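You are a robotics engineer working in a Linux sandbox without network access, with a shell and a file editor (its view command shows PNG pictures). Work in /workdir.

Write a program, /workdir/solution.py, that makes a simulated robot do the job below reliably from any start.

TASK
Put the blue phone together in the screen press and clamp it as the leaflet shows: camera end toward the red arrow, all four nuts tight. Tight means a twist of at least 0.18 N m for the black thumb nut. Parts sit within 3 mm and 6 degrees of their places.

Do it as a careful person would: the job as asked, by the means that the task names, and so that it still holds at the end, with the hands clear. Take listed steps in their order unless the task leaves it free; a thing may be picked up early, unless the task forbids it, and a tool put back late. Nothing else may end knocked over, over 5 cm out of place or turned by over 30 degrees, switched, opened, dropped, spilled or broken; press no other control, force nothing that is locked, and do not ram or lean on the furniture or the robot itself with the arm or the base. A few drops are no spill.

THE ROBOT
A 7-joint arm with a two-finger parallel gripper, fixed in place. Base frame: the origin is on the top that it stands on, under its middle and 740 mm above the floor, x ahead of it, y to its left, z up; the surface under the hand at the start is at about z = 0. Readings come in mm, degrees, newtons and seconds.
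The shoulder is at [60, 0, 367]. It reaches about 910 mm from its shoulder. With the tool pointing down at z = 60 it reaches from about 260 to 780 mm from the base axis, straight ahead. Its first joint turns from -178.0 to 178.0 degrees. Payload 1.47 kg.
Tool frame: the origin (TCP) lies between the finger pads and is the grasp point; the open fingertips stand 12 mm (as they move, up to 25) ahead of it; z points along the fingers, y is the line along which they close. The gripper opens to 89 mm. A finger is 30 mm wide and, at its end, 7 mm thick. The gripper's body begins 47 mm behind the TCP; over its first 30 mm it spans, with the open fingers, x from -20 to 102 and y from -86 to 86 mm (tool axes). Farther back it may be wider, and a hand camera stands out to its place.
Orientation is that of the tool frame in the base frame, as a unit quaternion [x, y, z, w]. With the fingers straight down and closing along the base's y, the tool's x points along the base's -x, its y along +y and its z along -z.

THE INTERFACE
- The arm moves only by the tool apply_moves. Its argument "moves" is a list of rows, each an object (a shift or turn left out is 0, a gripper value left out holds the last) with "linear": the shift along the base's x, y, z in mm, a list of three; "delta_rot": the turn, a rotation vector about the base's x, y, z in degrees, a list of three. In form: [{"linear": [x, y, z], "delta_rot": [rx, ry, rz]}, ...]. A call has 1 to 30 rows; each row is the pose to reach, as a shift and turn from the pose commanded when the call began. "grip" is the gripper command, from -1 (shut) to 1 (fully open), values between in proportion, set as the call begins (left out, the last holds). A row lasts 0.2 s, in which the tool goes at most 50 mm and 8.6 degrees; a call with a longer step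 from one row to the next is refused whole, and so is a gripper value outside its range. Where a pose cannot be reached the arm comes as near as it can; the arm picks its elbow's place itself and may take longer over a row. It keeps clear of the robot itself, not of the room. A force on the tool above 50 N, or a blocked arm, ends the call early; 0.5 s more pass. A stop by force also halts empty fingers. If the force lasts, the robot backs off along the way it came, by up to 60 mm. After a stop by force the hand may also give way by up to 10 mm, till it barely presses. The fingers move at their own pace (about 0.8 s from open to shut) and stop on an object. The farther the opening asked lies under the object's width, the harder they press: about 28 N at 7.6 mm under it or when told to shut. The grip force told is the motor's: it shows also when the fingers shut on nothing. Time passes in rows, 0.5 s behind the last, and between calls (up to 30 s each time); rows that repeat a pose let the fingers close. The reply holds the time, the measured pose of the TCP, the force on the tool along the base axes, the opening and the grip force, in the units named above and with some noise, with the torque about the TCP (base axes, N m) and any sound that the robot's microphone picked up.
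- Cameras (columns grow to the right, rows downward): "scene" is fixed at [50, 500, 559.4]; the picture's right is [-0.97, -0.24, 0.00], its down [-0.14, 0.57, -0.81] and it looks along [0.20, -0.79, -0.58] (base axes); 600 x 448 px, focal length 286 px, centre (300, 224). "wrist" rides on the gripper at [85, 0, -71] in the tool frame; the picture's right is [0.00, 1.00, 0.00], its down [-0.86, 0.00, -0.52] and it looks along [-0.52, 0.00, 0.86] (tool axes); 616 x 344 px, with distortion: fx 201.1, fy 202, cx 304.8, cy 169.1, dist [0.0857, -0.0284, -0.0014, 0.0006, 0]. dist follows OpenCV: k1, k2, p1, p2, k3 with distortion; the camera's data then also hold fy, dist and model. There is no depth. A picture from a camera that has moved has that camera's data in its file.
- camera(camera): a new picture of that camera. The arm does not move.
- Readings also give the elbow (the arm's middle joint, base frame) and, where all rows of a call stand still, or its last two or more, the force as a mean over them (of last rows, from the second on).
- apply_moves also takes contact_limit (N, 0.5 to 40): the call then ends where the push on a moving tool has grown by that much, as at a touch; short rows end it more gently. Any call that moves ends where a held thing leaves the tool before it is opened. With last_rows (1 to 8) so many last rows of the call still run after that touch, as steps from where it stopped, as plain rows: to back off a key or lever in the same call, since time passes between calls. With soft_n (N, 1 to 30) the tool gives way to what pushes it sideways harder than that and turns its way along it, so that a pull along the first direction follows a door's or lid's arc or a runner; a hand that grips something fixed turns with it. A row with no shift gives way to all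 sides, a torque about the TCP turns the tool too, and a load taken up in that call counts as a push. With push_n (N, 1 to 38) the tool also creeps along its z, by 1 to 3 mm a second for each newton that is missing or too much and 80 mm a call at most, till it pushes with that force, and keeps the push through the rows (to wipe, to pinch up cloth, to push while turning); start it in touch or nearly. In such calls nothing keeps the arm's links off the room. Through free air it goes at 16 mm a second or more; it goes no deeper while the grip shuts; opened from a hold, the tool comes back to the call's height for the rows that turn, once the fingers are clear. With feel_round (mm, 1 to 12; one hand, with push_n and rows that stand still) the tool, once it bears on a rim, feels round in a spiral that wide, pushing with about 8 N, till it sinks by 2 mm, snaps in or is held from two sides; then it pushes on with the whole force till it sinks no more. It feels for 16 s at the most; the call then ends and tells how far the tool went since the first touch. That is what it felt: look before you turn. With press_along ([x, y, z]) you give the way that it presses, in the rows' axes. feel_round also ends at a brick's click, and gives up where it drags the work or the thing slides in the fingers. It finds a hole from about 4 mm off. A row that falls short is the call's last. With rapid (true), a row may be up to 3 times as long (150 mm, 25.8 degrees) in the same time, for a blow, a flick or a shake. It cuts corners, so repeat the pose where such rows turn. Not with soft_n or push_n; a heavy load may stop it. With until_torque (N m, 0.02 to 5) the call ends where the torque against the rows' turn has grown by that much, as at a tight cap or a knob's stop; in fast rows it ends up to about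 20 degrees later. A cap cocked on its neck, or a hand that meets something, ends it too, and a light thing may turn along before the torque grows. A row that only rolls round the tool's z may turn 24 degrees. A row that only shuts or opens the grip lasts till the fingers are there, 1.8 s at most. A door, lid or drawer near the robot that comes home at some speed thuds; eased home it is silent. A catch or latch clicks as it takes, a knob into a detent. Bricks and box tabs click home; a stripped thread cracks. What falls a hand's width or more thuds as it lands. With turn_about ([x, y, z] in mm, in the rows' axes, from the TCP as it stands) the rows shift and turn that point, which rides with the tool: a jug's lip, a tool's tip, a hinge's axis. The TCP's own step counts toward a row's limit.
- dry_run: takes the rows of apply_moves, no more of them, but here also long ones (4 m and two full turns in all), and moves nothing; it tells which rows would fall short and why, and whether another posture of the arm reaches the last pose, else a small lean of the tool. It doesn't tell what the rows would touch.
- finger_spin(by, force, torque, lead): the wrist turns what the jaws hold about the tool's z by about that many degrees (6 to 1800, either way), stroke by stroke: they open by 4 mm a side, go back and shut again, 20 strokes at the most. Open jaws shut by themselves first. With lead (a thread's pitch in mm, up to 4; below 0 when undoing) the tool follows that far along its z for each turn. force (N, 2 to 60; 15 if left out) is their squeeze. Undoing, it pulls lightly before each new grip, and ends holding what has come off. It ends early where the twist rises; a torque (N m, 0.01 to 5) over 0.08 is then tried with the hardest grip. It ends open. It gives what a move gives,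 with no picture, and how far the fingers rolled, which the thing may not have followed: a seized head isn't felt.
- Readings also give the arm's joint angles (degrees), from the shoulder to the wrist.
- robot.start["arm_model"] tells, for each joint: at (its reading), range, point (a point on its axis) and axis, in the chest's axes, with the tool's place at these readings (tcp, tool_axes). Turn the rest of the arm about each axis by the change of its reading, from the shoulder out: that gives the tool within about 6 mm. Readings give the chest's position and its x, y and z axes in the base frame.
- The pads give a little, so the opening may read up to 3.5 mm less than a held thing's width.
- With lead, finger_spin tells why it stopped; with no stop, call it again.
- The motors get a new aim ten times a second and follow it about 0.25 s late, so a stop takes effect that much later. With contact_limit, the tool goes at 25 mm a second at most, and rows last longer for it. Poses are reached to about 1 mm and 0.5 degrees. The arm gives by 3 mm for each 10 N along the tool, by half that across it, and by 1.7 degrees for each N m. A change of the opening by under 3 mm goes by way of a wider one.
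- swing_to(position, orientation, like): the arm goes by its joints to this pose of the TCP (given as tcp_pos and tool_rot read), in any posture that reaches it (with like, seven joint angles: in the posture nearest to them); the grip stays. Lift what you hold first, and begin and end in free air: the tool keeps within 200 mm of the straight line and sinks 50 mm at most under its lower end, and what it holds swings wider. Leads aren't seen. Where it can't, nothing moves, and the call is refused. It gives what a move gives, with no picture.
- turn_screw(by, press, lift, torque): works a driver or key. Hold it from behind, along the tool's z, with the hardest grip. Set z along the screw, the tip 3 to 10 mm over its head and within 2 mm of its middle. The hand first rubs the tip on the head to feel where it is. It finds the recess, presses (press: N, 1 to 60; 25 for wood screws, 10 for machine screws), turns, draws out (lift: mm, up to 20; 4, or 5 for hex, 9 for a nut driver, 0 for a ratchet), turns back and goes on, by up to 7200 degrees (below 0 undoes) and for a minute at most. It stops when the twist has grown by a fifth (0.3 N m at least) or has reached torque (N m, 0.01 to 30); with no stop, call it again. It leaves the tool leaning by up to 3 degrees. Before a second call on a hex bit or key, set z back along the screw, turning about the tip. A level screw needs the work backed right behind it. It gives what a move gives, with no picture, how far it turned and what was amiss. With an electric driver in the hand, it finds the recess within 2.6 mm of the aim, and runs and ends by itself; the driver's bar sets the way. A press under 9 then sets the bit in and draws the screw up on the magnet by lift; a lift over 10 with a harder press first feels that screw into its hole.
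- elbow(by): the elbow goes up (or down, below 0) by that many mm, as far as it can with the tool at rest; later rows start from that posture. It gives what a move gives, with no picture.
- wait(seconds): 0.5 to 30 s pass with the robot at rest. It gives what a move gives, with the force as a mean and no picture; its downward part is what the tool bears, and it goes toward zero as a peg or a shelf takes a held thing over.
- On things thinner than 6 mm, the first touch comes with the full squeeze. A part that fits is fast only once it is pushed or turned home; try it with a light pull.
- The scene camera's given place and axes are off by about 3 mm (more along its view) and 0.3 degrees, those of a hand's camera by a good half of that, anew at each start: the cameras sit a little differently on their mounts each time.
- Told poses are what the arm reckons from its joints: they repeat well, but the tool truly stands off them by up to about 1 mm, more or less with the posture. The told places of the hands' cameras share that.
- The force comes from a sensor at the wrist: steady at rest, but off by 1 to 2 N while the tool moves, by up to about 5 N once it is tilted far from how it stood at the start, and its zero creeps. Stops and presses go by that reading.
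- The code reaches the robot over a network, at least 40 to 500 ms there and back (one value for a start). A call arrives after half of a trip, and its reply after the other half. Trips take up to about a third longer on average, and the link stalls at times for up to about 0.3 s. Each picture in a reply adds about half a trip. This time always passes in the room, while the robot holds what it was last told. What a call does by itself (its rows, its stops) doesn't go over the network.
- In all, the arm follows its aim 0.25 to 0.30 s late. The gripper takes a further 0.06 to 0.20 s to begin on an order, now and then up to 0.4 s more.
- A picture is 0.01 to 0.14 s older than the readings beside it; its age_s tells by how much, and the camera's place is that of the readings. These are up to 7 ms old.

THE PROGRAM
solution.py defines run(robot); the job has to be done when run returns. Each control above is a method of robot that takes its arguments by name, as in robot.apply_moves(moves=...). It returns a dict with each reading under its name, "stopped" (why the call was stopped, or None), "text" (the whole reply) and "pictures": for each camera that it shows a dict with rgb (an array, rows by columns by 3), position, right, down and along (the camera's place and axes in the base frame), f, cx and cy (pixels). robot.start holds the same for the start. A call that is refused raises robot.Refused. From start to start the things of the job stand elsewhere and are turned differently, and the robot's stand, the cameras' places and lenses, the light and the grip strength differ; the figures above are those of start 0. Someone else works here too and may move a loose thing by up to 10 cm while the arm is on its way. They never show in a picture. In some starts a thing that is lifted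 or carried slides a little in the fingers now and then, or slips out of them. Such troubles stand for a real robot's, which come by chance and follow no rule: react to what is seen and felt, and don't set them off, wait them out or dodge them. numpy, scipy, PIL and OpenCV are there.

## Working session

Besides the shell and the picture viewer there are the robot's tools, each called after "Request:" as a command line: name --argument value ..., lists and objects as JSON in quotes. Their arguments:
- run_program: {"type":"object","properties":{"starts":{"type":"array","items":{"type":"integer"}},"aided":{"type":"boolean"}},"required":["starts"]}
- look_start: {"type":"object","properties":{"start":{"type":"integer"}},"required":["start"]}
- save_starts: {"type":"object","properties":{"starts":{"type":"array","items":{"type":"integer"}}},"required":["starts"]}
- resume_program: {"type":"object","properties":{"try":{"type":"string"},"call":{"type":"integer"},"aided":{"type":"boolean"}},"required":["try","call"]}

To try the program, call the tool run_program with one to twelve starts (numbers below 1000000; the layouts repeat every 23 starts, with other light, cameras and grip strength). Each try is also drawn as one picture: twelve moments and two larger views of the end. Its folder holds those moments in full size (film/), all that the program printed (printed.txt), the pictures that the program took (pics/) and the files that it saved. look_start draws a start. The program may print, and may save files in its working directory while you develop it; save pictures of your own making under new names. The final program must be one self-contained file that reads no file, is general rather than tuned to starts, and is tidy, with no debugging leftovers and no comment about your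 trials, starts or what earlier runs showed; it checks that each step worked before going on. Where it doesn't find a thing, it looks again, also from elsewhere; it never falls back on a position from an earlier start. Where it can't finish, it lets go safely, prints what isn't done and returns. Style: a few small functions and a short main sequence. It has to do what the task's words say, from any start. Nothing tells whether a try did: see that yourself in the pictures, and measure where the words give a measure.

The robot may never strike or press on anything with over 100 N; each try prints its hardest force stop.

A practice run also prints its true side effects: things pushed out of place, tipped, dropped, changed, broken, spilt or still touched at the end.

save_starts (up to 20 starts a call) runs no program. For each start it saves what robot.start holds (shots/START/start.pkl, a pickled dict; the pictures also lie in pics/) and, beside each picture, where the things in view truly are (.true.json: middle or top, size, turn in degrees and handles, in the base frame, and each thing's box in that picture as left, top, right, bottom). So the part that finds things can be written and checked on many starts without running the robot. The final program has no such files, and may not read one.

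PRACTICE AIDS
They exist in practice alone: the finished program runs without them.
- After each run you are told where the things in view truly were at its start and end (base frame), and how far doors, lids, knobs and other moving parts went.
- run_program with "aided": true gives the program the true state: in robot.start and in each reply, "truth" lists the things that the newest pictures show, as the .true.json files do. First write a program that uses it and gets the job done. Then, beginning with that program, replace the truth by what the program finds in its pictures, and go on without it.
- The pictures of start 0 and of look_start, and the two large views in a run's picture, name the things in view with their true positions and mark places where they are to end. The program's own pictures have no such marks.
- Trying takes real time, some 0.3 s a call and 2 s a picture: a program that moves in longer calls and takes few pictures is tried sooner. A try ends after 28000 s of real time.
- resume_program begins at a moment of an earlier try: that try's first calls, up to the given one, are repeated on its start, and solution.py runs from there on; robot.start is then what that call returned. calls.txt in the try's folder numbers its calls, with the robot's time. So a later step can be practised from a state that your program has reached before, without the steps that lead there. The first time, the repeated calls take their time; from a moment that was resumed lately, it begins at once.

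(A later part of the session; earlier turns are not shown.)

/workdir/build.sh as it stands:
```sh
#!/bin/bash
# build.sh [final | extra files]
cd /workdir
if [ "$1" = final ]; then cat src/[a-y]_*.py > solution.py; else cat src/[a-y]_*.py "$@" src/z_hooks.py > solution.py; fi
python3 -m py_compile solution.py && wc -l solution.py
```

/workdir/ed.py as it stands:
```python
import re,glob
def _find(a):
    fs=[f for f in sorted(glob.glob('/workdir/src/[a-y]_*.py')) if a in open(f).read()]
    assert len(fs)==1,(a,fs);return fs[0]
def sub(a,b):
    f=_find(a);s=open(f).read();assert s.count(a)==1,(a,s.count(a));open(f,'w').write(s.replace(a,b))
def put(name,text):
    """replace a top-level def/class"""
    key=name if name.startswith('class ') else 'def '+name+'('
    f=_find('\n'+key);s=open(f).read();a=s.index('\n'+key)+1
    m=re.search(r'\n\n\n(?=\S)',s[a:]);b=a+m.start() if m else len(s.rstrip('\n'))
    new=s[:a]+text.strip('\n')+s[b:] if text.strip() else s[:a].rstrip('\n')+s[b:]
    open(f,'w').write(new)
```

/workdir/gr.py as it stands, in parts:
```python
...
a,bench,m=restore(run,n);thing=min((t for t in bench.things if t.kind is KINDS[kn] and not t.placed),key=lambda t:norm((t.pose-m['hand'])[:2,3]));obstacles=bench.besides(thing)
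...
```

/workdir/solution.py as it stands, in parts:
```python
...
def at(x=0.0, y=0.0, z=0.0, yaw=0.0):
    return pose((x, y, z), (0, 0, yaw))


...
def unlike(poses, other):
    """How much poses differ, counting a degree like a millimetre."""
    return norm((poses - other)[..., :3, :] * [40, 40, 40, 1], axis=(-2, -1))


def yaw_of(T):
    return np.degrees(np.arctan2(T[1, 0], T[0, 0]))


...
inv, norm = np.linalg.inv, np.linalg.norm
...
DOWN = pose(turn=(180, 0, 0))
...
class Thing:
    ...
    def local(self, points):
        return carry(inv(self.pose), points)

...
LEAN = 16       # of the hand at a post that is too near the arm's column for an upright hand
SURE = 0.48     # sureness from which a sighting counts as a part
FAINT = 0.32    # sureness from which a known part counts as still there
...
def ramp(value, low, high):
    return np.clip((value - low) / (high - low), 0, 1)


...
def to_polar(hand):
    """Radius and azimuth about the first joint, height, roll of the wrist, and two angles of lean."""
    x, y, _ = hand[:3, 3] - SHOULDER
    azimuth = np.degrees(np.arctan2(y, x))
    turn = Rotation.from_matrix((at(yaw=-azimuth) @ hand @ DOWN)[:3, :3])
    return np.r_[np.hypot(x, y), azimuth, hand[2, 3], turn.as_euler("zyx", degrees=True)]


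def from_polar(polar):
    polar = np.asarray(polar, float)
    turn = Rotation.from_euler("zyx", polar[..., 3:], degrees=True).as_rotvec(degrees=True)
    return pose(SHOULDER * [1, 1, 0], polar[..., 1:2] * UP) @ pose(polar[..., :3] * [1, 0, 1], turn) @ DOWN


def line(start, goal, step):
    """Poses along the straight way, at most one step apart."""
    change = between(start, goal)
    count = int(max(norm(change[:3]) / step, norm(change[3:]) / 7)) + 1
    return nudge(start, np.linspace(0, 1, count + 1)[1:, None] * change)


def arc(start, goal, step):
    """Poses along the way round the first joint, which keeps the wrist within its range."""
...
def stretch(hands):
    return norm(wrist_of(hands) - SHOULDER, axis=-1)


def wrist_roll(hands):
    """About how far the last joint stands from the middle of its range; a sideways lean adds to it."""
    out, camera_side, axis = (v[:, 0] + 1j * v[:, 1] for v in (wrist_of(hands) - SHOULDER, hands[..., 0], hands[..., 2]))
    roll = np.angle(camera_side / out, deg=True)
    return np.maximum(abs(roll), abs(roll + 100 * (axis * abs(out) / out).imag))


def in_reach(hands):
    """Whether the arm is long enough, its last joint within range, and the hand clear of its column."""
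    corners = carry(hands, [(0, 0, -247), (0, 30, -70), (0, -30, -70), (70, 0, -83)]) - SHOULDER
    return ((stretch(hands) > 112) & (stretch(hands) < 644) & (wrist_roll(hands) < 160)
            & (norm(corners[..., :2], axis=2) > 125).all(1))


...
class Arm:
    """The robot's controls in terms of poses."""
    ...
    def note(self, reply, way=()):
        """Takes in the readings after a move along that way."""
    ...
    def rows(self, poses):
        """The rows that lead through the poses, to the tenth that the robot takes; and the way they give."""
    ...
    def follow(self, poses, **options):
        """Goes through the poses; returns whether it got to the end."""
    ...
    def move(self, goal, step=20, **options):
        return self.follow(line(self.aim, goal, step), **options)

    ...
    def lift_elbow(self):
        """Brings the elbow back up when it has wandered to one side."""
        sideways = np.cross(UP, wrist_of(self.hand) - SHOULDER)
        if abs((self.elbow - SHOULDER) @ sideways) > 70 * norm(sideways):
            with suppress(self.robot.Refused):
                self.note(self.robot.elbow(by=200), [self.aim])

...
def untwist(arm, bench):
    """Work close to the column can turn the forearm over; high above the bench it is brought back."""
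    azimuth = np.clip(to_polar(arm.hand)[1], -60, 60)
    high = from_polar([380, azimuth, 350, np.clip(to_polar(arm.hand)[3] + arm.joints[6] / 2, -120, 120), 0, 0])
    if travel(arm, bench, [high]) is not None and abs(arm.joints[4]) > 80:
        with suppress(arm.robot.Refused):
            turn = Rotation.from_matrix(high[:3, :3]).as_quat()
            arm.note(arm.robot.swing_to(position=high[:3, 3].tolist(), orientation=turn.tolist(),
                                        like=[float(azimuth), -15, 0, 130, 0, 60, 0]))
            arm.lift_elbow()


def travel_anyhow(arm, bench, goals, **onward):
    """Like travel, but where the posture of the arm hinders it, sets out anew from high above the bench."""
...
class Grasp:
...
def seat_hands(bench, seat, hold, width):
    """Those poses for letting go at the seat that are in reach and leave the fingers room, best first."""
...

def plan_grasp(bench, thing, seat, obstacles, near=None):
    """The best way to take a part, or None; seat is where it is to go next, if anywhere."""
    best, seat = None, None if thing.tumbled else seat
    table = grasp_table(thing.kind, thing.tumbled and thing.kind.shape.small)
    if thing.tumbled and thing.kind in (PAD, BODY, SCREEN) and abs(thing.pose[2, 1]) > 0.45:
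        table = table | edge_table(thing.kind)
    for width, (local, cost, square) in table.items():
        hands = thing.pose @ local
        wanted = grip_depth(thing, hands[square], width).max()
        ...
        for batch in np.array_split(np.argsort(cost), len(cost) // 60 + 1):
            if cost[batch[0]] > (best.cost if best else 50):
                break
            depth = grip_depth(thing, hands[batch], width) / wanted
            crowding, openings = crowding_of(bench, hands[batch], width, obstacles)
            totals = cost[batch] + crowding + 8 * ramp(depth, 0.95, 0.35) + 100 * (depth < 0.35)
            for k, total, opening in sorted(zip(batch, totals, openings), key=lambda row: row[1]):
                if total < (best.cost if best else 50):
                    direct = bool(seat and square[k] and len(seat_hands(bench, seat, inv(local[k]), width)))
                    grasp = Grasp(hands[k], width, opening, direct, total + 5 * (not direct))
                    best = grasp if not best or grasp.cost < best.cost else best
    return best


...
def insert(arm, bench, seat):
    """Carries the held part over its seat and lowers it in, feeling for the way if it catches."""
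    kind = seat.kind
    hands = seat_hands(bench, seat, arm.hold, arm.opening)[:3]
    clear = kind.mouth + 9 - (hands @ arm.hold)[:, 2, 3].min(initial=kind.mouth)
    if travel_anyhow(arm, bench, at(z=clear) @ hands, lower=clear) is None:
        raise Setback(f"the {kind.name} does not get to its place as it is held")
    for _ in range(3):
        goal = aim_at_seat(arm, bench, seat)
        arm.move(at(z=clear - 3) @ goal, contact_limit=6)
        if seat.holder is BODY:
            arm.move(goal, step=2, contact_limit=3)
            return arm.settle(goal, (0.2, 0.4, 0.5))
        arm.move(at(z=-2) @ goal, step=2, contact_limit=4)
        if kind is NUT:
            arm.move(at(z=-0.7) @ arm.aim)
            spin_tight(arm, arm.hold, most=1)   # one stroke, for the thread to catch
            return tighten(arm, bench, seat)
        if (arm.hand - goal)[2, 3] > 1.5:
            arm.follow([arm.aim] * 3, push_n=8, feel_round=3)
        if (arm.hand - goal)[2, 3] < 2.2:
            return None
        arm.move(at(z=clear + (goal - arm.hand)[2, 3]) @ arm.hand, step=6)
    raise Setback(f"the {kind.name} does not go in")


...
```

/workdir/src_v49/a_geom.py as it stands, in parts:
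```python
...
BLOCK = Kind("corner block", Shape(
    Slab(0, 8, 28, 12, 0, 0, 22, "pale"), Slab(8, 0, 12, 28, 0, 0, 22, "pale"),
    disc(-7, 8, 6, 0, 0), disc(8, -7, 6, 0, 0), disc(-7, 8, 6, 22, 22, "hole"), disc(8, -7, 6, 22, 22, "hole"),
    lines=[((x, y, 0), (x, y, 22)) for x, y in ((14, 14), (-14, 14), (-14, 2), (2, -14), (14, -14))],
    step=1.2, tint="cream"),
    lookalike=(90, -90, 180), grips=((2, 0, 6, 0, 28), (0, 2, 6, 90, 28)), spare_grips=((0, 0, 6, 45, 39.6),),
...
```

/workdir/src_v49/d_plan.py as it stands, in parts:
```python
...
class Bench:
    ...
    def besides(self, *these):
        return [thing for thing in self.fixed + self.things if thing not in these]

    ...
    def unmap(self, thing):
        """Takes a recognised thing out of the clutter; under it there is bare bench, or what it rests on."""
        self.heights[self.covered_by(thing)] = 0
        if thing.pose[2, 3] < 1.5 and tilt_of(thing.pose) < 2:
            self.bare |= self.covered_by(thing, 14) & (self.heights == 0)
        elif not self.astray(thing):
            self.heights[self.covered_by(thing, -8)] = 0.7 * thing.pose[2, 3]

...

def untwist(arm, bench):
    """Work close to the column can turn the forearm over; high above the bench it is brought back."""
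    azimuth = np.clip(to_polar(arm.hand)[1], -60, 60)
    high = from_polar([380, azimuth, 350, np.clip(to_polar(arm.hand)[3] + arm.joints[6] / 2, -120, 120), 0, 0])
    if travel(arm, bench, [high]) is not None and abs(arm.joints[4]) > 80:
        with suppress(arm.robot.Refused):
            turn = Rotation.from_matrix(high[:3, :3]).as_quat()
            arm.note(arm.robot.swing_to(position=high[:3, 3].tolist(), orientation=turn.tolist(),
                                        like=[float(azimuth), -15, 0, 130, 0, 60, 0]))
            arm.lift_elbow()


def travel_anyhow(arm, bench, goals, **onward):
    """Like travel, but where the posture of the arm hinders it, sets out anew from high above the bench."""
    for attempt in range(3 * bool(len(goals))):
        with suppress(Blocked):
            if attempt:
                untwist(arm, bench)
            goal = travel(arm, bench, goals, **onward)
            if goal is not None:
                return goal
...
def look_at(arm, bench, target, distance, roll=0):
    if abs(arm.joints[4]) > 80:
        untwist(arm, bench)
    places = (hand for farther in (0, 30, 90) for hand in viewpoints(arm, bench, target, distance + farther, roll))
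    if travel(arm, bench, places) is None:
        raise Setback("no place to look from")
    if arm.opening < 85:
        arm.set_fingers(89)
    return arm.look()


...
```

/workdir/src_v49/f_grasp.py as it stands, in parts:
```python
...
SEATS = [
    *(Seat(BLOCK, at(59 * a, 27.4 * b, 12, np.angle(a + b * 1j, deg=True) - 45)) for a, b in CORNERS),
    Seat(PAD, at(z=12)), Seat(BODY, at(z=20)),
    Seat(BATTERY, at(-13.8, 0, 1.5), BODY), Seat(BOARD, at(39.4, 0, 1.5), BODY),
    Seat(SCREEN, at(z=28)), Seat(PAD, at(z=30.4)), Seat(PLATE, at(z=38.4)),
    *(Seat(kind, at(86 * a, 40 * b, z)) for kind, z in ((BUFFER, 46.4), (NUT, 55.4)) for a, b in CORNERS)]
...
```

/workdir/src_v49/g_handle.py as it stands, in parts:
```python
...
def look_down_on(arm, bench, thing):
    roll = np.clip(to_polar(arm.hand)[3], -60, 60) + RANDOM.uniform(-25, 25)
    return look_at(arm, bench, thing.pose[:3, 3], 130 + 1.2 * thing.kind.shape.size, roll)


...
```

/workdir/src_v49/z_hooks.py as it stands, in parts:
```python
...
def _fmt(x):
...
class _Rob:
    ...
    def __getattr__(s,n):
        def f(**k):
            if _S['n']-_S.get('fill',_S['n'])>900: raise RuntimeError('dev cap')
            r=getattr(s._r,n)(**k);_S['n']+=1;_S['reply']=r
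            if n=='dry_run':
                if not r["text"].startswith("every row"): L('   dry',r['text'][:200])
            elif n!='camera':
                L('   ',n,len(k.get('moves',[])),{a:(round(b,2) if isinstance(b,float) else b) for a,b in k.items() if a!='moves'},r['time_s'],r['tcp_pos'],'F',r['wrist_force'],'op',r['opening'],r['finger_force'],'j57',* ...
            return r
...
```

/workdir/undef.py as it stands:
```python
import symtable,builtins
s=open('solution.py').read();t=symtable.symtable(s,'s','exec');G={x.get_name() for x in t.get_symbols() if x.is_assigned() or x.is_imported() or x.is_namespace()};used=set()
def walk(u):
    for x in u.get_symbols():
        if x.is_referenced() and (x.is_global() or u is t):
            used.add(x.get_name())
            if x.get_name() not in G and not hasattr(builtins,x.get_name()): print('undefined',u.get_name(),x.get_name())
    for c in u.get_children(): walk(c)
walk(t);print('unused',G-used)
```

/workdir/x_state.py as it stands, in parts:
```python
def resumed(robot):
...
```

```bash
cd /workdir && cat > x_p.py <<'E'


def run(robot):
    np.set_printoptions(precision=1,suppress=True)
    arm=Arm(robot)
    print(arm.joints, arm.hand[:3,3], yaw_of(arm.hand), robot.start['chest position'], robot.start['arm_model']['range'])
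    for yaw in (-90,90):
      for y in (77,85,89,97):
        goal=at(213,y,61,yaw)@DOWN
        out=at(z=45)@arm.aim; into=at(8,4,12)@goal
        route=[out,*arc(out,into,30)][::-2][::-1]+[goal,at(z=-18)@goal]
        print(yaw,y,stretch(goal).round(),wrist_roll(goal[None]),in_reach(goal[None]),robot.dry_run(moves=arm.rows(route)[0])['text'][:200])
E
./build.sh final && cat x_p.py >> solution.py
```

```text
1965 solution.py
```

Request:
resume_program --try "050_start348" --call 219 --aided true

```text
start 348: the program crashed; ended at 496 s after 0 calls; force stops 0; side effects: press block3 is still touched; picture: runs/051_start348/film.png
truly, at the start (base frame, mm): cream corner block middle [160.0, 465.0, 11.0], turned -14.0 degrees; cream corner block middle [379.0, 465.0, 11.0], turned 105.0 degrees; cream corner block middle [524.0, 401.0, 11.0], turned -3.0 degrees; cream corner block middle [375.0, 392.0, 11.0], turned 73.0 degrees; red press pad middle [242.0, 308.0, 4.0], turned -14.0 degrees; red press pad middle [263.0, 399.0, 4.0], turned 2.0 degrees; blue phone body middle [285.0, -185.0, 4.0], turned 178.0 degrees; small main board middle [372.0, -97.0, 12.0], turned -85.0 degrees; slim black battery middle [392.0, 6.0, 10.0], turned -97.0 degrees; white touch screen middle [231.0, -102.0, 10.0], turned 3.0 degrees; clear press plate middle [389.0, 178.0, 16.0], turned -98.0 degrees; yellow buffer middle [73.0, 448.0, 5.0], turned 87.0 degrees; yellow buffer middle [353.0, 325.0, 5.0], turned -3.0 degrees; yellow buffer middle [439.0, 405.0, 5.0], turned -12.0 degrees; yellow buffer middle [120.0, 252.0, 5.0], turned -170.0 degrees; black thumb nut middle [434.0, -66.0, 7.0], turned 144.0 degrees
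truly, at the end (base frame, mm): cream corner block middle [131.0, 538.0, 11.0], turned -20.0 degrees; cream corner block middle [267.0, 87.0, 23.0], turned -90.0 degrees; cream corner block middle [524.0, 401.0, 25.0], turned -3.0 degrees; cream corner block middle [213.0, 204.0, 23.0], turned 91.0 degrees; red press pad middle [242.0, 308.0, 4.0], turned -14.0 degrees; red press pad middle [263.0, 399.0, 4.0], turned 2.0 degrees; blue phone body middle [285.0, -185.0, 4.0], turned 178.0 degrees; small main board middle [372.0, -97.0, 12.0], turned -85.0 degrees; slim black battery middle [392.0, 6.0, 10.0], turned -97.0 degrees; white touch screen middle [231.0, -102.0, 10.0], turned 3.0 degrees; clear press plate middle [389.0, 178.0, 16.0], turned -98.0 degrees; yellow buffer middle [73.0, 448.0, 5.0], turned 87.0 degrees; yellow buffer middle [353.0, 325.0, 5.0], turned -3.0 degrees; yellow buffer middle [439.0, 405.0, 5.0], turned -12.0 degrees; yellow buffer middle [120.0, 252.0, 5.0], turned -170.0 degrees; black thumb nut middle [434.0, -66.0, 7.0], turned 144.0 degrees
Traceback (most recent call last):
  File "solution.py", line 1970, in run
    arm=Arm(robot)
  File "solution.py", line 844, in __init__
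    self.mount = inv(self.hand) @ camera_pose(robot.start["pictures"]["wrist"])
                                              ~~~~~~~~~~~~~~~~~~~~~~~^^^^^^^^^
KeyError: 'wrist'
```

```bash
cd /workdir && sed -i "s/    arm=Arm(robot)/    robot.start.update(robot.camera(camera='wrist')); print(list(robot.start))\n    if 'arm_model' not in robot.start: Arm.correct_for_posture=lambda s:None\n    arm=Arm(robot)/; s/, robot.start\['arm_model'\]\['range'\]//" x_p.py && ./build.sh final && cat x_p.py >> solution.py
```

```text
1965 solution.py
```

Request:
resume_program --try "050_start348" --call 219 --aided true

```text
start 348: the program ran to its end; ended at 499 s after 9 calls; force stops 0; side effects: press block3 is still touched; picture: runs/052_start348/film.png
truly, at the start (base frame, mm): cream corner block middle [160.0, 465.0, 11.0], turned -14.0 degrees; cream corner block middle [379.0, 465.0, 11.0], turned 105.0 degrees; cream corner block middle [524.0, 401.0, 11.0], turned -3.0 degrees; cream corner block middle [375.0, 392.0, 11.0], turned 73.0 degrees; red press pad middle [242.0, 308.0, 4.0], turned -14.0 degrees; red press pad middle [263.0, 399.0, 4.0], turned 2.0 degrees; blue phone body middle [285.0, -185.0, 4.0], turned 178.0 degrees; small main board middle [372.0, -97.0, 12.0], turned -85.0 degrees; slim black battery middle [392.0, 6.0, 10.0], turned -97.0 degrees; white touch screen middle [231.0, -102.0, 10.0], turned 3.0 degrees; clear press plate middle [389.0, 178.0, 16.0], turned -98.0 degrees; yellow buffer middle [73.0, 448.0, 5.0], turned 87.0 degrees; yellow buffer middle [353.0, 325.0, 5.0], turned -3.0 degrees; yellow buffer middle [439.0, 405.0, 5.0], turned -12.0 degrees; yellow buffer middle [120.0, 252.0, 5.0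], turned -170.0 degrees; black thumb nut middle [434.0, -66.0, 7.0], turned 144.0 degrees
truly, at the end (base frame, mm): cream corner block middle [131.0, 538.0, 11.0], turned -20.0 degrees; cream corner block middle [267.0, 87.0, 23.0], turned -90.0 degrees; cream corner block middle [524.0, 401.0, 25.0], turned -3.0 degrees; cream corner block middle [213.0, 204.0, 23.0], turned 91.0 degrees; red press pad middle [242.0, 308.0, 4.0], turned -14.0 degrees; red press pad middle [263.0, 399.0, 4.0], turned 2.0 degrees; blue phone body middle [285.0, -185.0, 4.0], turned 178.0 degrees; small main board middle [372.0, -97.0, 12.0], turned -85.0 degrees; slim black battery middle [392.0, 6.0, 10.0], turned -97.0 degrees; white touch screen middle [231.0, -102.0, 10.0], turned 3.0 degrees; clear press plate middle [389.0, 178.0, 16.0], turned -98.0 degrees; yellow buffer middle [73.0, 448.0, 5.0], turned 87.0 degrees; yellow buffer middle [353.0, 325.0, 5.0], turned -3.0 degrees; yellow buffer middle [439.0, 405.0, 5.0], turned -12.0 degrees; yellow buffer middle [120.0, 252.0, 5.0], turned -170.0 degrees; black thumb nut middle [434.0, -66.0, 7.0], turned 144.0 degrees
['stopped', 'text', 'time_s', 'tcp_pos', 'tool_rot', 'wrist_force', 'moment', 'opening', 'finger_force', 'joint angles', 'elbow', "joints allow a turn about the tool's z of", 'chest position', 'chest axes', 'stops so far', 'truth', 'pictures', 'arm_model', 'taken']
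[-119.3, -55.4, 155.4, 87.8, 29.8, 43.5, -63.9] [525.1 402.2  44.8] 87.48642068692857 [-0.0, -0.2, 367.0]
-90 77 112.0 [116.7] [ True] would fall short: row 15, 17, 18, 19 (row 15: the arm would meet the robot's body; short by 20.0 mm and 8.0 degrees; another posture of the arm reaches the last pose)
-90 85 115.0 [119.1] [ True] would fall short: row 14, 17, 18 (row 14: the arm would meet the robot's body; short by 21.0 mm and 9.0 degrees; another posture of the arm reaches the last pose)
-90 89 117.0 [120.2] [ True] would fall short: row 14, 17, 18 (row 14: the arm would meet the robot's body; short by 13.0 mm and 5.0 degrees; another posture of the arm reaches the last pose)
-90 97 121.0 [122.4] [ True] would fall short: row 14, 18 (row 14: the arm would meet the robot's body; short by 14.0 mm and 6.0 degrees; another posture of the arm reaches the last pose)
90 77 112.0 [63.3] [ True] every row is in reach
90 85 115.0 [60.9] [ True] every row is in reach
90 89 117.0 [59.8] [ True] every row is in reach
90 97 121.0 [57.6] [ True] every row is in reach
```

```bash
cd /workdir && python3 - <<'E'
from ed import *
sub('''def plan_grasp(bench, thing, seat, obstacles, near=None):''','''def seating_cost(bench, seat, hold, width):
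    """A cost for how awkward it is to seat a part with this hold, or REGRASP if it cannot be done."""
    hands = seat_hands(bench, seat, hold, width)
    costs = ramp(wrist_roll(hands), 80, 120) * (stretch(hands) < 135)
    for failed in bench.failed_grasps:
        costs += 2 * ramp(unlike(hands, failed), 40, 15)
    return costs.clip(0, REGRASP - 1).min(initial=REGRASP)


def plan_grasp(bench, thing, seat, obstacles, near=None):''')
sub('''                    direct = bool(seat and square[k] and len(seat_hands(bench, seat, inv(local[k]), width)))
                    grasp = Grasp(hands[k], width, opening, direct, total + 5 * (not direct))
''','''                    onward = seating_cost(bench, seat, inv(local[k]), width) if seat and square[k] else REGRASP
                    grasp = Grasp(hands[k], width, opening, onward < REGRASP, total + onward)
''')
sub('''    if travel_anyhow(arm, bench, at(z=clear) @ hands, lower=clear) is None:
''','''    if travel_anyhow(arm, bench, at(z=clear) @ hands, lower=clear) is None:
        bench.failed_grasps.extend(hands)
''')
sub('''SURE = 0.48 ''','''REGRASP = 5     # cost of a grasp after which the part has to be put down and taken anew
SURE = 0.48 ''')
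sub('''    """Work close to the column can turn the forearm over; high above the bench it is brought back."""''','''    """Work close to the column can turn upper arm or forearm over; high above the bench they are brought back."""''')
sub('''is not None and abs(arm.joints[4]) > 80:''','''is not None and max(abs(arm.joints[2]), abs(arm.joints[4])) > 80:''')
E
grep -n "def ramp" -A4 src/*.py; cat gr.py; cat > x_p.py <<'E'


def run(robot):
    np.set_printoptions(precision=1,suppress=True)
    robot.start.update(robot.camera(camera='wrist'))
    arm=Arm(robot)
    print(robot.start['arm_model']['range'])
    global travel
    def travel(arm,bench,goals):
        out=at(z=60)@arm.aim
        arm.follow([*line(arm.aim,out,20),*arc(out,goals[0],30)]);arm.lift_elbow();print('high',arm.joints,arm.elbow);return goals[0]
    untwist(arm,None)
    print('after',arm.joints,arm.stopped,arm.elbow)
    for yaw in (-90,90):
      for y in (85,):
        goal=at(213,y,61,yaw)@DOWN
        out=arm.aim; into=at(8,4,12)@goal
        route=[out,*arc(out,into,30)][::-2][::-1]+[goal,at(z=-18)@goal]
        print(yaw,y,robot.dry_run(moves=arm.rows(route)[0])['text'][:200])
E
./build.sh final && python3 undef.py && cat x_p.py >> solution.py
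```

```text
src/b_vision.py:5:def ramp(value, low, high):
src/b_vision.py-6-    return np.clip((value - low) / (high - low), 0, 1)
src/b_vision.py-7-
src/b_vision.py-8-
src/b_vision.py-9-def sample(image, pixels, how=cv2.INTER_LINEAR):
from lv import *
run,n,kn=sys.argv[1],int(sys.argv[2]),sys.argv[3]
a,bench,m=restore(run,n);thing=min((t for t in bench.things if t.kind is KINDS[kn] and not t.placed),key=lambda t:norm((t.pose-m['hand'])[:2,3]));obstacles=bench.besides(thing)
if os.environ.get('REMAP'):
    vs,k=survey_views(run);now=bench.things;bench.heights[:]=0;bench.things=[t for t in ths([x for x in state(run)['views'] if x['n']<=k][-1]['after']) if t.kind in PARTS];bench.map_clutter(vs);bench.things=now
thing.pose=at(z=-carry(thing.pose,thing.kind.shape.rim)[:,2].min(initial=0))@thing.pose
thing.tumbled=bool(os.environ.get('TUM'))
bench.unmap(thing)
print('pose',thing.pose[:3,3].round(1),'tilt',tilt_of(thing.pose).round(1),'in press',bench.press.local(thing.pose[:3,3]).round(1))
for k in range(int(os.environ.get('N',3))):
    g=plan_grasp(bench,thing,None,obstacles)
    if not g: print('none');break
    print('   tot %.1f w %d op %d elev %.0f st %.0f depth %.1f crowd %.1f gap %.1f'%(g.cost-5,g.width,g.opening,tilt_of(g.hand)-90,stretch(g.hand),grip_depth(thing,g.hand[None],g.width)[0],crowding_of(bench,g.hand[None],g.width,obstacles)[0][0],room(g.hand[None],hand_balls(g.opening),obstacles)[0]),g.hand[:3,3].round(),thing.local(g.hand[:3,3]).round(),(inv(thing.pose)@g.hand)[:2,2].round(2),'yaw %.0f'%yaw_of(g.hand))
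    bench.failed_grasps.append(g.hand)
c=((thing.pose[:3,3]-bench.grid[0,0])[:2]/4).astype(int)
ims=[]
for ch in (1.0-bench.bare,bench.heights/67):
    im=cv2.cvtColor(cv2.resize((255-255*ch[c[1]-30:c[1]+30,c[0]-30:c[0]+30]).astype('u1'),None,fx=6,fy=6,interpolation=0),8)
    for t in bench.things:
        for p in carry(t.pose,t.kind.shape.rim): cv2.circle(im,tuple((((p-bench.grid[0,0])[:2]/4-c+30.5)*6).astype(int).tolist()),1,(0,160,0))
    ims.append(im[::-1])
ims.append(cv2.resize(show(run,m,1.4),(645,360)))
cv2.imwrite('tmp/a.png',np.hstack(ims))
1976 solution.py
unused {'run'}
```

Request:
resume_program --try "050_start348" --call 219 --aided true

```text
start 348: the program ran to its end; ended at 503 s after 6 calls; force stops 0; side effects: press block3 is still touched; picture: runs/053_start348/film.png
truly, at the start (base frame, mm): cream corner block middle [160.0, 465.0, 11.0], turned -14.0 degrees; cream corner block middle [379.0, 465.0, 11.0], turned 105.0 degrees; cream corner block middle [524.0, 401.0, 11.0], turned -3.0 degrees; cream corner block middle [375.0, 392.0, 11.0], turned 73.0 degrees; red press pad middle [242.0, 308.0, 4.0], turned -14.0 degrees; red press pad middle [263.0, 399.0, 4.0], turned 2.0 degrees; blue phone body middle [285.0, -185.0, 4.0], turned 178.0 degrees; small main board middle [372.0, -97.0, 12.0], turned -85.0 degrees; slim black battery middle [392.0, 6.0, 10.0], turned -97.0 degrees; white touch screen middle [231.0, -102.0, 10.0], turned 3.0 degrees; clear press plate middle [389.0, 178.0, 16.0], turned -98.0 degrees; yellow buffer middle [73.0, 448.0, 5.0], turned 87.0 degrees; yellow buffer middle [353.0, 325.0, 5.0], turned -3.0 degrees; yellow buffer middle [439.0, 405.0, 5.0], turned -12.0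 degrees; yellow buffer middle [120.0, 252.0, 5.0], turned -170.0 degrees; black thumb nut middle [434.0, -66.0, 7.0], turned 144.0 degrees
truly, at the end (base frame, mm): cream corner block middle [131.0, 538.0, 11.0], turned -20.0 degrees; cream corner block middle [267.0, 87.0, 23.0], turned -90.0 degrees; cream corner block middle [346.0, 248.0, 331.0], turned -35.0 degrees; cream corner block middle [213.0, 204.0, 23.0], turned 91.0 degrees; red press pad middle [242.0, 308.0, 4.0], turned -14.0 degrees; red press pad middle [263.0, 399.0, 4.0], turned 2.0 degrees; blue phone body middle [285.0, -185.0, 4.0], turned 178.0 degrees; small main board middle [372.0, -97.0, 12.0], turned -85.0 degrees; slim black battery middle [392.0, 6.0, 10.0], turned -97.0 degrees; white touch screen middle [231.0, -102.0, 10.0], turned 3.0 degrees; clear press plate middle [389.0, 178.0, 16.0], turned -98.0 degrees; yellow buffer middle [73.0, 448.0, 5.0], turned 87.0 degrees; yellow buffer middle [353.0, 325.0, 5.0], turned -3.0 degrees; yellow buffer middle [439.0, 405.0, 5.0], turned -12.0 degrees; yellow buffer middle [120.0, 252.0, 5.0], turned -170.0 degrees; black thumb nut middle [434.0, -66.0, 7.0], turned 144.0 degrees
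[[-175.0, 175.0], [-116.0, 118.0], [-175.0, 175.0], [-3.0, 181.0], [-175.0, 175.0], [-95.0, 178.0], [-175.0, 175.0]]
high [-111.4, 20.1, 155.3, 131.4, -9.0, 67.1, -6.5] [ 60.  -60.1 659.1]
after [-111.4, 20.1, 155.3, 131.4, -9.0, 67.1, -6.5] None [ 60.  -60.1 659.1]
-90 85 would fall short: row 13, 14, 15, 16 (row 13: the arm would meet the robot's body; short by 10.0 mm and 4.0 degrees; another posture of the arm reaches the last pose)
90 85 would fall short: row 7, 8, 9 (row 7: the arm would meet the robot's body; short by 38.0 mm and 4.0 degrees; another posture of the arm reaches the last pose)
```

```bash
cd /workdir && cat runs/053_start348/calls.txt | tail -7; cat > x_p.py <<'E'


def run(robot):
    np.set_printoptions(precision=1,suppress=True)
    robot.start.update(robot.camera(camera='wrist'))
    arm=Arm(robot)
    az=to_polar(arm.hand)[1]
    for r,z,j2 in ((380,350,-15),(470,350,0),(520,350,15)):
        high=from_polar([r,az,z,0,0,0])
        out=at(z=60*(r==380))@arm.aim
        arm.follow([*line(arm.aim,out,20),*arc(out,high,30)]);arm.lift_elbow();print('high',r,arm.joints,arm.elbow)
        try:
            rep=robot.swing_to(position=high[:3, 3].tolist(), orientation=Rotation.from_matrix(high[:3, :3]).as_quat().tolist(), like=[float(az), j2, 0, 130, 0, 60, 0])
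            arm.note(rep);print(rep['text'][:150],arm.joints,arm.elbow)
        except robot.Refused as e: print('refused',e)
E
./build.sh final && cat x_p.py >> solution.py
```

```text
218 494.9 s apply_moves
219 496.4 s apply_moves
220 496.6 s camera
221 500.8 s apply_moves
222 502.2 s elbow
223 502.8 s dry_run
224 503.1 s dry_run
1976 solution.py
```

Request:
resume_program --try "050_start348" --call 219 --aided true

```text
start 348: the program ran to its end; ended at 511 s after 8 calls; force stops 0; side effects: press block3 is still touched; picture: runs/054_start348/film.png
truly, at the start (base frame, mm): cream corner block middle [160.0, 465.0, 11.0], turned -14.0 degrees; cream corner block middle [379.0, 465.0, 11.0], turned 105.0 degrees; cream corner block middle [524.0, 401.0, 11.0], turned -3.0 degrees; cream corner block middle [375.0, 392.0, 11.0], turned 73.0 degrees; red press pad middle [242.0, 308.0, 4.0], turned -14.0 degrees; red press pad middle [263.0, 399.0, 4.0], turned 2.0 degrees; blue phone body middle [285.0, -185.0, 4.0], turned 178.0 degrees; small main board middle [372.0, -97.0, 12.0], turned -85.0 degrees; slim black battery middle [392.0, 6.0, 10.0], turned -97.0 degrees; white touch screen middle [231.0, -102.0, 10.0], turned 3.0 degrees; clear press plate middle [389.0, 178.0, 16.0], turned -98.0 degrees; yellow buffer middle [73.0, 448.0, 5.0], turned 87.0 degrees; yellow buffer middle [353.0, 325.0, 5.0], turned -3.0 degrees; yellow buffer middle [439.0, 405.0, 5.0], turned -12.0 degrees; yellow buffer middle [120.0, 252.0, 5.0], turned -170.0 degrees; black thumb nut middle [434.0, -66.0, 7.0], turned 144.0 degrees
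truly, at the end (base frame, mm): cream corner block middle [131.0, 538.0, 11.0], turned -20.0 degrees; cream corner block middle [267.0, 87.0, 23.0], turned -90.0 degrees; cream corner block middle [451.0, 340.0, 331.0], turned -49.0 degrees; cream corner block middle [213.0, 204.0, 23.0], turned 91.0 degrees; red press pad middle [242.0, 308.0, 4.0], turned -14.0 degrees; red press pad middle [263.0, 399.0, 4.0], turned 2.0 degrees; blue phone body middle [285.0, -185.0, 4.0], turned 178.0 degrees; small main board middle [372.0, -97.0, 12.0], turned -85.0 degrees; slim black battery middle [392.0, 6.0, 10.0], turned -97.0 degrees; white touch screen middle [231.0, -102.0, 10.0], turned 3.0 degrees; clear press plate middle [389.0, 178.0, 16.0], turned -98.0 degrees; yellow buffer middle [73.0, 448.0, 5.0], turned 87.0 degrees; yellow buffer middle [353.0, 325.0, 5.0], turned -3.0 degrees; yellow buffer middle [439.0, 405.0, 5.0], turned -12.0 degrees; yellow buffer middle [120.0, 252.0, 5.0], turned -170.0 degrees; black thumb nut middle [434.0, -66.0, 7.0], turned 144.0 degrees
high 380 [-109.8, 20.0, 153.9, 131.1, -9.4, 67.5, 8.4] [ 63.  -61.1 658.1]
refused it found no way there; nothing moved
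high 470 [-105.8, 0.6, 146.8, 113.7, -0.3, 67.0, 0.4] [ 98.9  31.  660. ]
time_s: 508.8
tcp_pos: [414.8, 306.7, 349.9]
tool_rot: [0.938, 0.348, -0.002, 0.0]
wrist_force: [0.4, 0.4, -0.2]
moment: [-0.06, 0.07, 0.0]
opening: 2 [-105.2, 0.9, 146.2, 113.9, -0.5, 67.1, 0.5] [ 97.9  30.1 660.9]
high 520 [-106.1, -10.6, 144.0, 102.4, 6.9, 68.9, -4.8] [116.1  84.  646.9]
refused it found no way there; nothing moved
```

```bash
cd /workdir && cat > x_p.py <<'E'


def run(robot):
    np.set_printoptions(precision=1,suppress=True)
    robot.start.update(robot.camera(camera='wrist'))
    arm=Arm(robot)
    az=to_polar(arm.hand)[1]
    high=from_polar([380,az,350,0,0,0]);far=from_polar([580,az,350,0,0,0])
    out=at(z=60)@arm.aim
    arm.follow([*line(arm.aim,out,20),*arc(out,high,30)]);arm.lift_elbow();print('high',arm.joints,arm.elbow)
    for k in range(2):
        arm.note(robot.elbow(by=-40),[arm.aim]);print('down',arm.joints,arm.elbow)
        arm.move(far);print('far',arm.joints,arm.elbow,arm.arrived)
        arm.note(robot.elbow(by=200),[arm.aim]);print('up',arm.joints,arm.elbow)
        arm.move(high);print('back',arm.joints,arm.elbow,arm.arrived)
        arm.lift_elbow();print('lift',arm.joints,arm.elbow)
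        for yaw in (-90,90):
            goal=at(213,85,61,yaw)@DOWN
            out=arm.aim; into=at(8,4,12)@goal
            route=[out,*arc(out,into,30)][::-2][::-1]+[goal,at(z=-18)@goal]
            print(yaw,robot.dry_run(moves=arm.rows(route)[0])['text'][:100])
E
./build.sh final && cat x_p.py >> solution.py
```

```text
1976 solution.py
```

Request:
resume_program --try "050_start348" --call 219 --aided true

```text
start 348: the program ran to its end; ended at 522 s after 15 calls; force stops 0; side effects: press block3 is still touched; picture: runs/055_start348/film.png
truly, at the start (base frame, mm): cream corner block middle [160.0, 465.0, 11.0], turned -14.0 degrees; cream corner block middle [379.0, 465.0, 11.0], turned 105.0 degrees; cream corner block middle [524.0, 401.0, 11.0], turned -3.0 degrees; cream corner block middle [375.0, 392.0, 11.0], turned 73.0 degrees; red press pad middle [242.0, 308.0, 4.0], turned -14.0 degrees; red press pad middle [263.0, 399.0, 4.0], turned 2.0 degrees; blue phone body middle [285.0, -185.0, 4.0], turned 178.0 degrees; small main board middle [372.0, -97.0, 12.0], turned -85.0 degrees; slim black battery middle [392.0, 6.0, 10.0], turned -97.0 degrees; white touch screen middle [231.0, -102.0, 10.0], turned 3.0 degrees; clear press plate middle [389.0, 178.0, 16.0], turned -98.0 degrees; yellow buffer middle [73.0, 448.0, 5.0], turned 87.0 degrees; yellow buffer middle [353.0, 325.0, 5.0], turned -3.0 degrees; yellow buffer middle [439.0, 405.0, 5.0], turned -12.0 degrees; yellow buffer middle [120.0, 252.0, 5.0], turned -170.0 degrees; black thumb nut middle [434.0, -66.0, 7.0], turned 144.0 degrees
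truly, at the end (base frame, mm): cream corner block middle [131.0, 538.0, 11.0], turned -20.0 degrees; cream corner block middle [267.0, 87.0, 23.0], turned -90.0 degrees; cream corner block middle [345.0, 249.0, 330.0], turned -49.0 degrees; cream corner block middle [213.0, 204.0, 23.0], turned 91.0 degrees; red press pad middle [242.0, 308.0, 4.0], turned -14.0 degrees; red press pad middle [263.0, 399.0, 4.0], turned 2.0 degrees; blue phone body middle [285.0, -185.0, 4.0], turned 178.0 degrees; small main board middle [372.0, -97.0, 12.0], turned -85.0 degrees; slim black battery middle [392.0, 6.0, 10.0], turned -97.0 degrees; white touch screen middle [231.0, -102.0, 10.0], turned 3.0 degrees; clear press plate middle [389.0, 178.0, 16.0], turned -98.0 degrees; yellow buffer middle [73.0, 448.0, 5.0], turned 87.0 degrees; yellow buffer middle [353.0, 325.0, 5.0], turned -3.0 degrees; yellow buffer middle [439.0, 405.0, 5.0], turned -12.0 degrees; yellow buffer middle [120.0, 252.0, 5.0], turned -170.0 degrees; black thumb nut middle [434.0, -66.0, 7.0], turned 144.0 degrees
high [-109.8, 20.0, 153.9, 131.1, -9.4, 67.5, 8.4] [ 63.  -61.1 658.1]
down [-70.3, 36.8, 123.6, 129.4, -30.9, 75.6, 27.4] [ 152.9 -129.   619. ]
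far [-4.9, 36.5, 64.8, 83.7, -33.0, 80.8, 20.1] [256.1  31.1 589.1] True
up [11.6, 25.2, 37.6, 85.2, -15.6, 75.0, 9.9] [212.9  64.1 613.9]
back [3.6, -21.7, 33.0, 131.1, 12.5, 68.0, -10.7] [ -9.1  24.  655. ] True
lift [3.6, -21.7, 33.0, 131.1, 12.5, 68.0, -10.7] [ -9.1  24.  655. ]
-90 every row is in reach
90 every row is in reach
down [-29.1, -38.0, 57.0, 129.4, 32.0, 76.2, -27.8] [-57.1 115.  615.1]
far [-92.2, -37.9, 113.0, 83.7, 34.8, 81.4, -20.6] [115.9 194.2 586.1] True
up [-129.3, -21.4, 167.8, 85.8, 4.5, 73.3, -2.6] [166.9 113.1 621. ]
back [-107.6, 20.7, 152.0, 131.4, -10.4, 67.5, 9.4] [ 65.  -65.1 658. ] True
lift [-107.6, 20.7, 152.0, 131.4, -10.4, 67.5, 9.4] [ 65.  -65.1 658. ]
-90 would fall short: row 12, 13, 14, 15 (row 12: the arm would meet the robot's body; short by 7.0 mm a
90 would fall short: row 7, 8, 9 (row 7: the arm would meet the robot's body; short by 38.0 mm and 5.0
```

```bash
cd /workdir && python3 - <<'E'
from ed import *
put('untwist','''def untwist(arm, bench):
    """Work close to the column can turn forearm or upper arm over; high above the bench they are brought back."""
    _, azimuth, _, roll, *_ = to_polar(arm.hand)
    azimuth, roll = np.clip(azimuth, -60, 60), np.clip(roll + arm.joints[6] / 2, -120, 120)
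    high = from_polar([380, azimuth, 350, roll, 0, 0])
    if travel(arm, bench, [high]) is None:
        return
    with suppress(arm.robot.Refused):
        if abs(arm.joints[4]) > 80:
            turn = Rotation.from_matrix(high[:3, :3]).as_quat()
            arm.note(arm.robot.swing_to(position=high[:3, 3].tolist(), orientation=turn.tolist(),
                                        like=[float(azimuth), -15, 0, 130, 0, 60, 0]))
            arm.lift_elbow()
    with suppress(arm.robot.Refused):
        if abs(arm.joints[2]) > 100:    # reaching out with the elbow to one side turns the upper arm
            arm.note(arm.robot.elbow(by=-30), [arm.aim])
            travel(arm, bench, from_polar([(radius, azimuth + aside, height, roll, 0, 0) for aside in (0, 25, -25, 50, -50)
                                           for radius, height in ((580, 350), (520, 200))]))
            arm.lift_elbow()
''')
sub('''    if abs(arm.joints[4]) > 80:
        untwist(arm, bench)''','''    if abs(arm.joints[4]) > 80 or abs(arm.joints[2]) > 120:
        untwist(arm, bench)''')
E
sed -i "s/'j57',\*\[int(r\['joint angles'\]\[k\]) for k in (4,6)\]/'j3',int(r['joint angles'][2]),'j57',*[int(r['joint angles'][k]) for k in (4,6)]/" src/z_hooks.py; grep -c "'j3'" src/z_hooks.py
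cat mkres.py | head -30; python3 mkres.py 045_start325 198; grep -v "^_ST\|^STATE" x_state.py | cut -c1-200 | tail -30
```

```text
1
"""mkres.py RUN N [before|after]: writes x_state.py giving resumed(robot)->arm,bench ; default run continues the job"""
from lv import *
import base64,zlib
run,n=sys.argv[1],int(sys.argv[2]);S=state(run)
m=max((m for m in S['views'] if m['n']<=n),key=lambda m:m['n']);which=sys.argv[3] if len(sys.argv)>3 else 'after'
print('view',m['n'],m['load'])
D=dict(T=[(a,p.tolist(),float(s),bool(pl)) for a,p,s,pl in m[which]],mount=m['mount'].tolist(),hold=None if m['hold'] is None else m['hold'].tolist(),load=m['load'],cl=restore(run,n)[1].bare.astype(int).tolist(),h=restore(run,n)[1].heights.astype(int).tolist())
open('x_state.py','w').write(f'''

def resumed(robot):
    import base64,zlib,pickle
    D=pickle.loads(zlib.decompress(base64.b64decode({base64.b64encode(zlib.compress(pickle.dumps(D)))!r})))
    K={{k.name:k for k in (*PARTS,PRESS,PROP,WALL,STAND)}};T=[Thing(K[n],np.array(p),s,pl) for n,p,s,pl in D['T']]
    b=Bench(T[0],[t for t in T if t.kind is PROP]);b.things=[t for t in T if t.kind in PARTS]
    b.bare=np.array(D['cl'])>0;b.heights=np.array(D['h'],'f4')
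    st=dict(robot.start,pictures=dict(wrist=dict(right=[1,0,0],down=[0,1,0],along=[0,0,1],position=[0,0,0])));robot.start=st
    a=Arm(robot);a.mount=np.array(D['mount']);_S['n']={n}
    if D['load']: a.hold=np.array(D['hold']);a.load=min((t for t in b.things if t.kind.name==D['load']),key=lambda t:norm((t.pose-a.hand)[:3,3]))
    return a,b

def go_on(arm,bench,upto=99):
    for seat in SEATS[sum(t.placed for t in bench.things):upto]: fill(arm,bench,seat)

def run(robot):
    go_on(*resumed(robot),{os.environ.get('UPTO',99)})
''')
view 194 None


def resumed(robot):
    import base64,zlib,pickle
    D=pickle.loads(zlib.decompress(base64.b64decode(b'eJztnQmAFMW5gAd1RAbNqDAousomGSMqa3hqXE9mZNRW14N4ERMxwrJyCCxhF6944MURMBECiqJGDU9RFPGKAWUHFI+YF42CChEFI+ABgmACqCivj+npY/qorq7qqpr++RJZdrp76v//b6p7uq
    K={k.name:k for k in (*PARTS,PRESS,PROP,WALL,STAND)};T=[Thing(K[n],np.array(p),s,pl) for n,p,s,pl in D['T']]
    b=Bench(T[0],[t for t in T if t.kind is PROP]);b.things=[t for t in T if t.kind in PARTS]
    b.bare=np.array(D['cl'])>0;b.heights=np.array(D['h'],'f4')
    st=dict(robot.start,pictures=dict(wrist=dict(right=[1,0,0],down=[0,1,0],along=[0,0,1],position=[0,0,0])));robot.start=st
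    a=Arm(robot);a.mount=np.array(D['mount']);_S['n']=198
    if D['load']: a.hold=np.array(D['hold']);a.load=min((t for t in b.things if t.kind.name==D['load']),key=lambda t:norm((t.pose-a.hand)[:3,3]))
    return a,b

def go_on(arm,bench,upto=99):
    for seat in SEATS[sum(t.placed for t in bench.things):upto]: fill(arm,bench,seat)

def run(robot):
    go_on(*resumed(robot),99)
```

```bash
cd /workdir && cat > x_p.py <<'E'


def run(robot):
    arm,bench=resumed(robot)
    bl=[t for t in bench.things if t.kind is BLOCK]
    print([_fmt(t)+str(t.placed) for t in bl],arm.joints)
    loose=[t for t in bl if not t.placed]
    loose[0].pose=at(524,401,0,-3);loose[1].pose=at(131,538,0,-20)
    for t in loose: bench.unmap(t)
    for t in loose:
        look_down_on(arm,bench,t);print(arm.joints)
    for t in loose:
      for seat in SEATS[2:4]:
        g=plan_grasp(bench,t,seat,bench.besides(t));print(_fmt(g),_fmt(seat_hands(bench,seat,inv(g.hand)@t.pose,28)[0]))
    t=loose[0];seat=SEATS[2]
    for k in range(6):
        g=plan_grasp(bench,t,seat,bench.besides(t));h=seat_hands(bench,seat,inv(g.hand)@t.pose,28);print(_fmt(g),_fmt(h[0]));bench.failed_grasps.extend(h)
E
./build.sh x_state.py x_p.py
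```

```text
2104 solution.py
```

Request:
resume_program --try "050_start348" --call 207 --aided true

```text
start 348: the program ran to its end; ended at 488 s after 12 calls; force stops 0; side effects: none; picture: runs/056_start348/film.png
truly, at the start (base frame, mm): cream corner block middle [160.0, 465.0, 11.0], turned -14.0 degrees; cream corner block middle [379.0, 465.0, 11.0], turned 105.0 degrees; cream corner block middle [524.0, 401.0, 11.0], turned -3.0 degrees; cream corner block middle [375.0, 392.0, 11.0], turned 73.0 degrees; red press pad middle [242.0, 308.0, 4.0], turned -14.0 degrees; red press pad middle [263.0, 399.0, 4.0], turned 2.0 degrees; blue phone body middle [285.0, -185.0, 4.0], turned 178.0 degrees; small main board middle [372.0, -97.0, 12.0], turned -85.0 degrees; slim black battery middle [392.0, 6.0, 10.0], turned -97.0 degrees; white touch screen middle [231.0, -102.0, 10.0], turned 3.0 degrees; clear press plate middle [389.0, 178.0, 16.0], turned -98.0 degrees; yellow buffer middle [73.0, 448.0, 5.0], turned 87.0 degrees; yellow buffer middle [353.0, 325.0, 5.0], turned -3.0 degrees; yellow buffer middle [439.0, 405.0, 5.0], turned -12.0 degrees; yellow buffer middle [120.0, 252.0, 5.0], turned -170.0 degrees; black thumb nut middle [434.0, -66.0, 7.0], turned 144.0 degrees
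truly, at the end (base frame, mm): cream corner block middle [131.0, 538.0, 11.0], turned -20.0 degrees; cream corner block middle [267.0, 87.0, 23.0], turned -90.0 degrees; cream corner block middle [524.0, 401.0, 11.0], turned -3.0 degrees; cream corner block middle [213.0, 204.0, 23.0], turned 91.0 degrees; red press pad middle [242.0, 308.0, 4.0], turned -14.0 degrees; red press pad middle [263.0, 399.0, 4.0], turned 2.0 degrees; small main board middle [372.0, -97.0, 12.0], turned -85.0 degrees; slim black battery middle [392.0, 6.0, 10.0], turned -97.0 degrees; clear press plate middle [389.0, 178.0, 16.0], turned -98.0 degrees; yellow buffer middle [73.0, 448.0, 5.0], turned 87.0 degrees; yellow buffer middle [353.0, 325.0, 5.0], turned -3.0 degrees; yellow buffer middle [439.0, 405.0, 5.0], turned -12.0 degrees; black thumb nut middle [434.0, -66.0, 7.0], turned 144.0 degrees; black thumb nut middle [507.0, -149.0, 7.0], turned -160.0 degrees; black thumb nut middle [447.0, -159.0, 7.0], turned -126.0 degrees; black thumb nut middle [292.0, 5.0, 7.0], turned 92.0 degrees
['block(266.9,85.7,12.0 y-89.6 t0.0)s0.73True', 'block(211.9,202.9,12.0 y90.0 t0.0)s0.57True', 'block(119.1,497.4,0.0 y-17.4 t0.0)s0.63False', 'block(524.2,400.5,0.0 y-2.4 t0.0)s0.87False'] [-92.8, -11.0, 129.7, 160.3, 47.5, 30.8, -140.2]
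[40.0, 35.6, 1.4, 121.0, -24.8, 11.0, 46.6]
[88.0, 29.4, -5.1, 132.6, -40.1, 6.7, 66.1]
{hand=(524.1,403.0,30.8 y87.0 t180.0) width=28 opening=40 direct=True cost=1.67} (212.1,83.8,42.8 y-90.1 t180.0)
{hand=(524.1,403.0,30.8 y87.0 t180.0) width=28 opening=40 direct=True cost=0.70} (267.1,205.7,42.8 y89.9 t180.0)
{hand=(131.7,539.9,30.8 y70.0 t180.0) width=28 opening=40 direct=True cost=0.98} (212.1,83.8,42.8 y-90.1 t180.0)
{hand=(131.7,539.9,30.8 y70.0 t180.0) width=28 opening=40 direct=True cost=0.01} (267.1,205.7,42.8 y89.9 t180.0)
{hand=(524.1,403.0,30.8 y87.0 t180.0) width=28 opening=40 direct=True cost=1.67} (212.1,83.8,42.8 y-90.1 t180.0)
{hand=(524.1,403.0,30.8 y87.0 t180.0) width=28 opening=40 direct=True cost=3.67} (212.1,83.8,42.8 y-90.1 t180.0)
{hand=(524.1,403.0,30.8 y87.0 t180.0) width=28 opening=40 direct=True cost=4.70} (212.1,83.8,42.8 y-90.1 t180.0)
{hand=(524.1,403.0,30.8 y87.0 t180.0) width=28 opening=40 direct=True cost=4.70} (212.1,83.8,42.8 y-90.1 t180.0)
{hand=(524.1,403.0,30.8 y87.0 t180.0) width=28 opening=40 direct=True cost=4.70} (212.1,83.8,42.8 y-90.1 t180.0)
{hand=(524.1,403.0,30.8 y87.0 t180.0) width=28 opening=40 direct=True cost=4.70} (212.1,83.8,42.8 y-90.1 t180.0)
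calls 210 pics 2 cpu 3 wall 238
```

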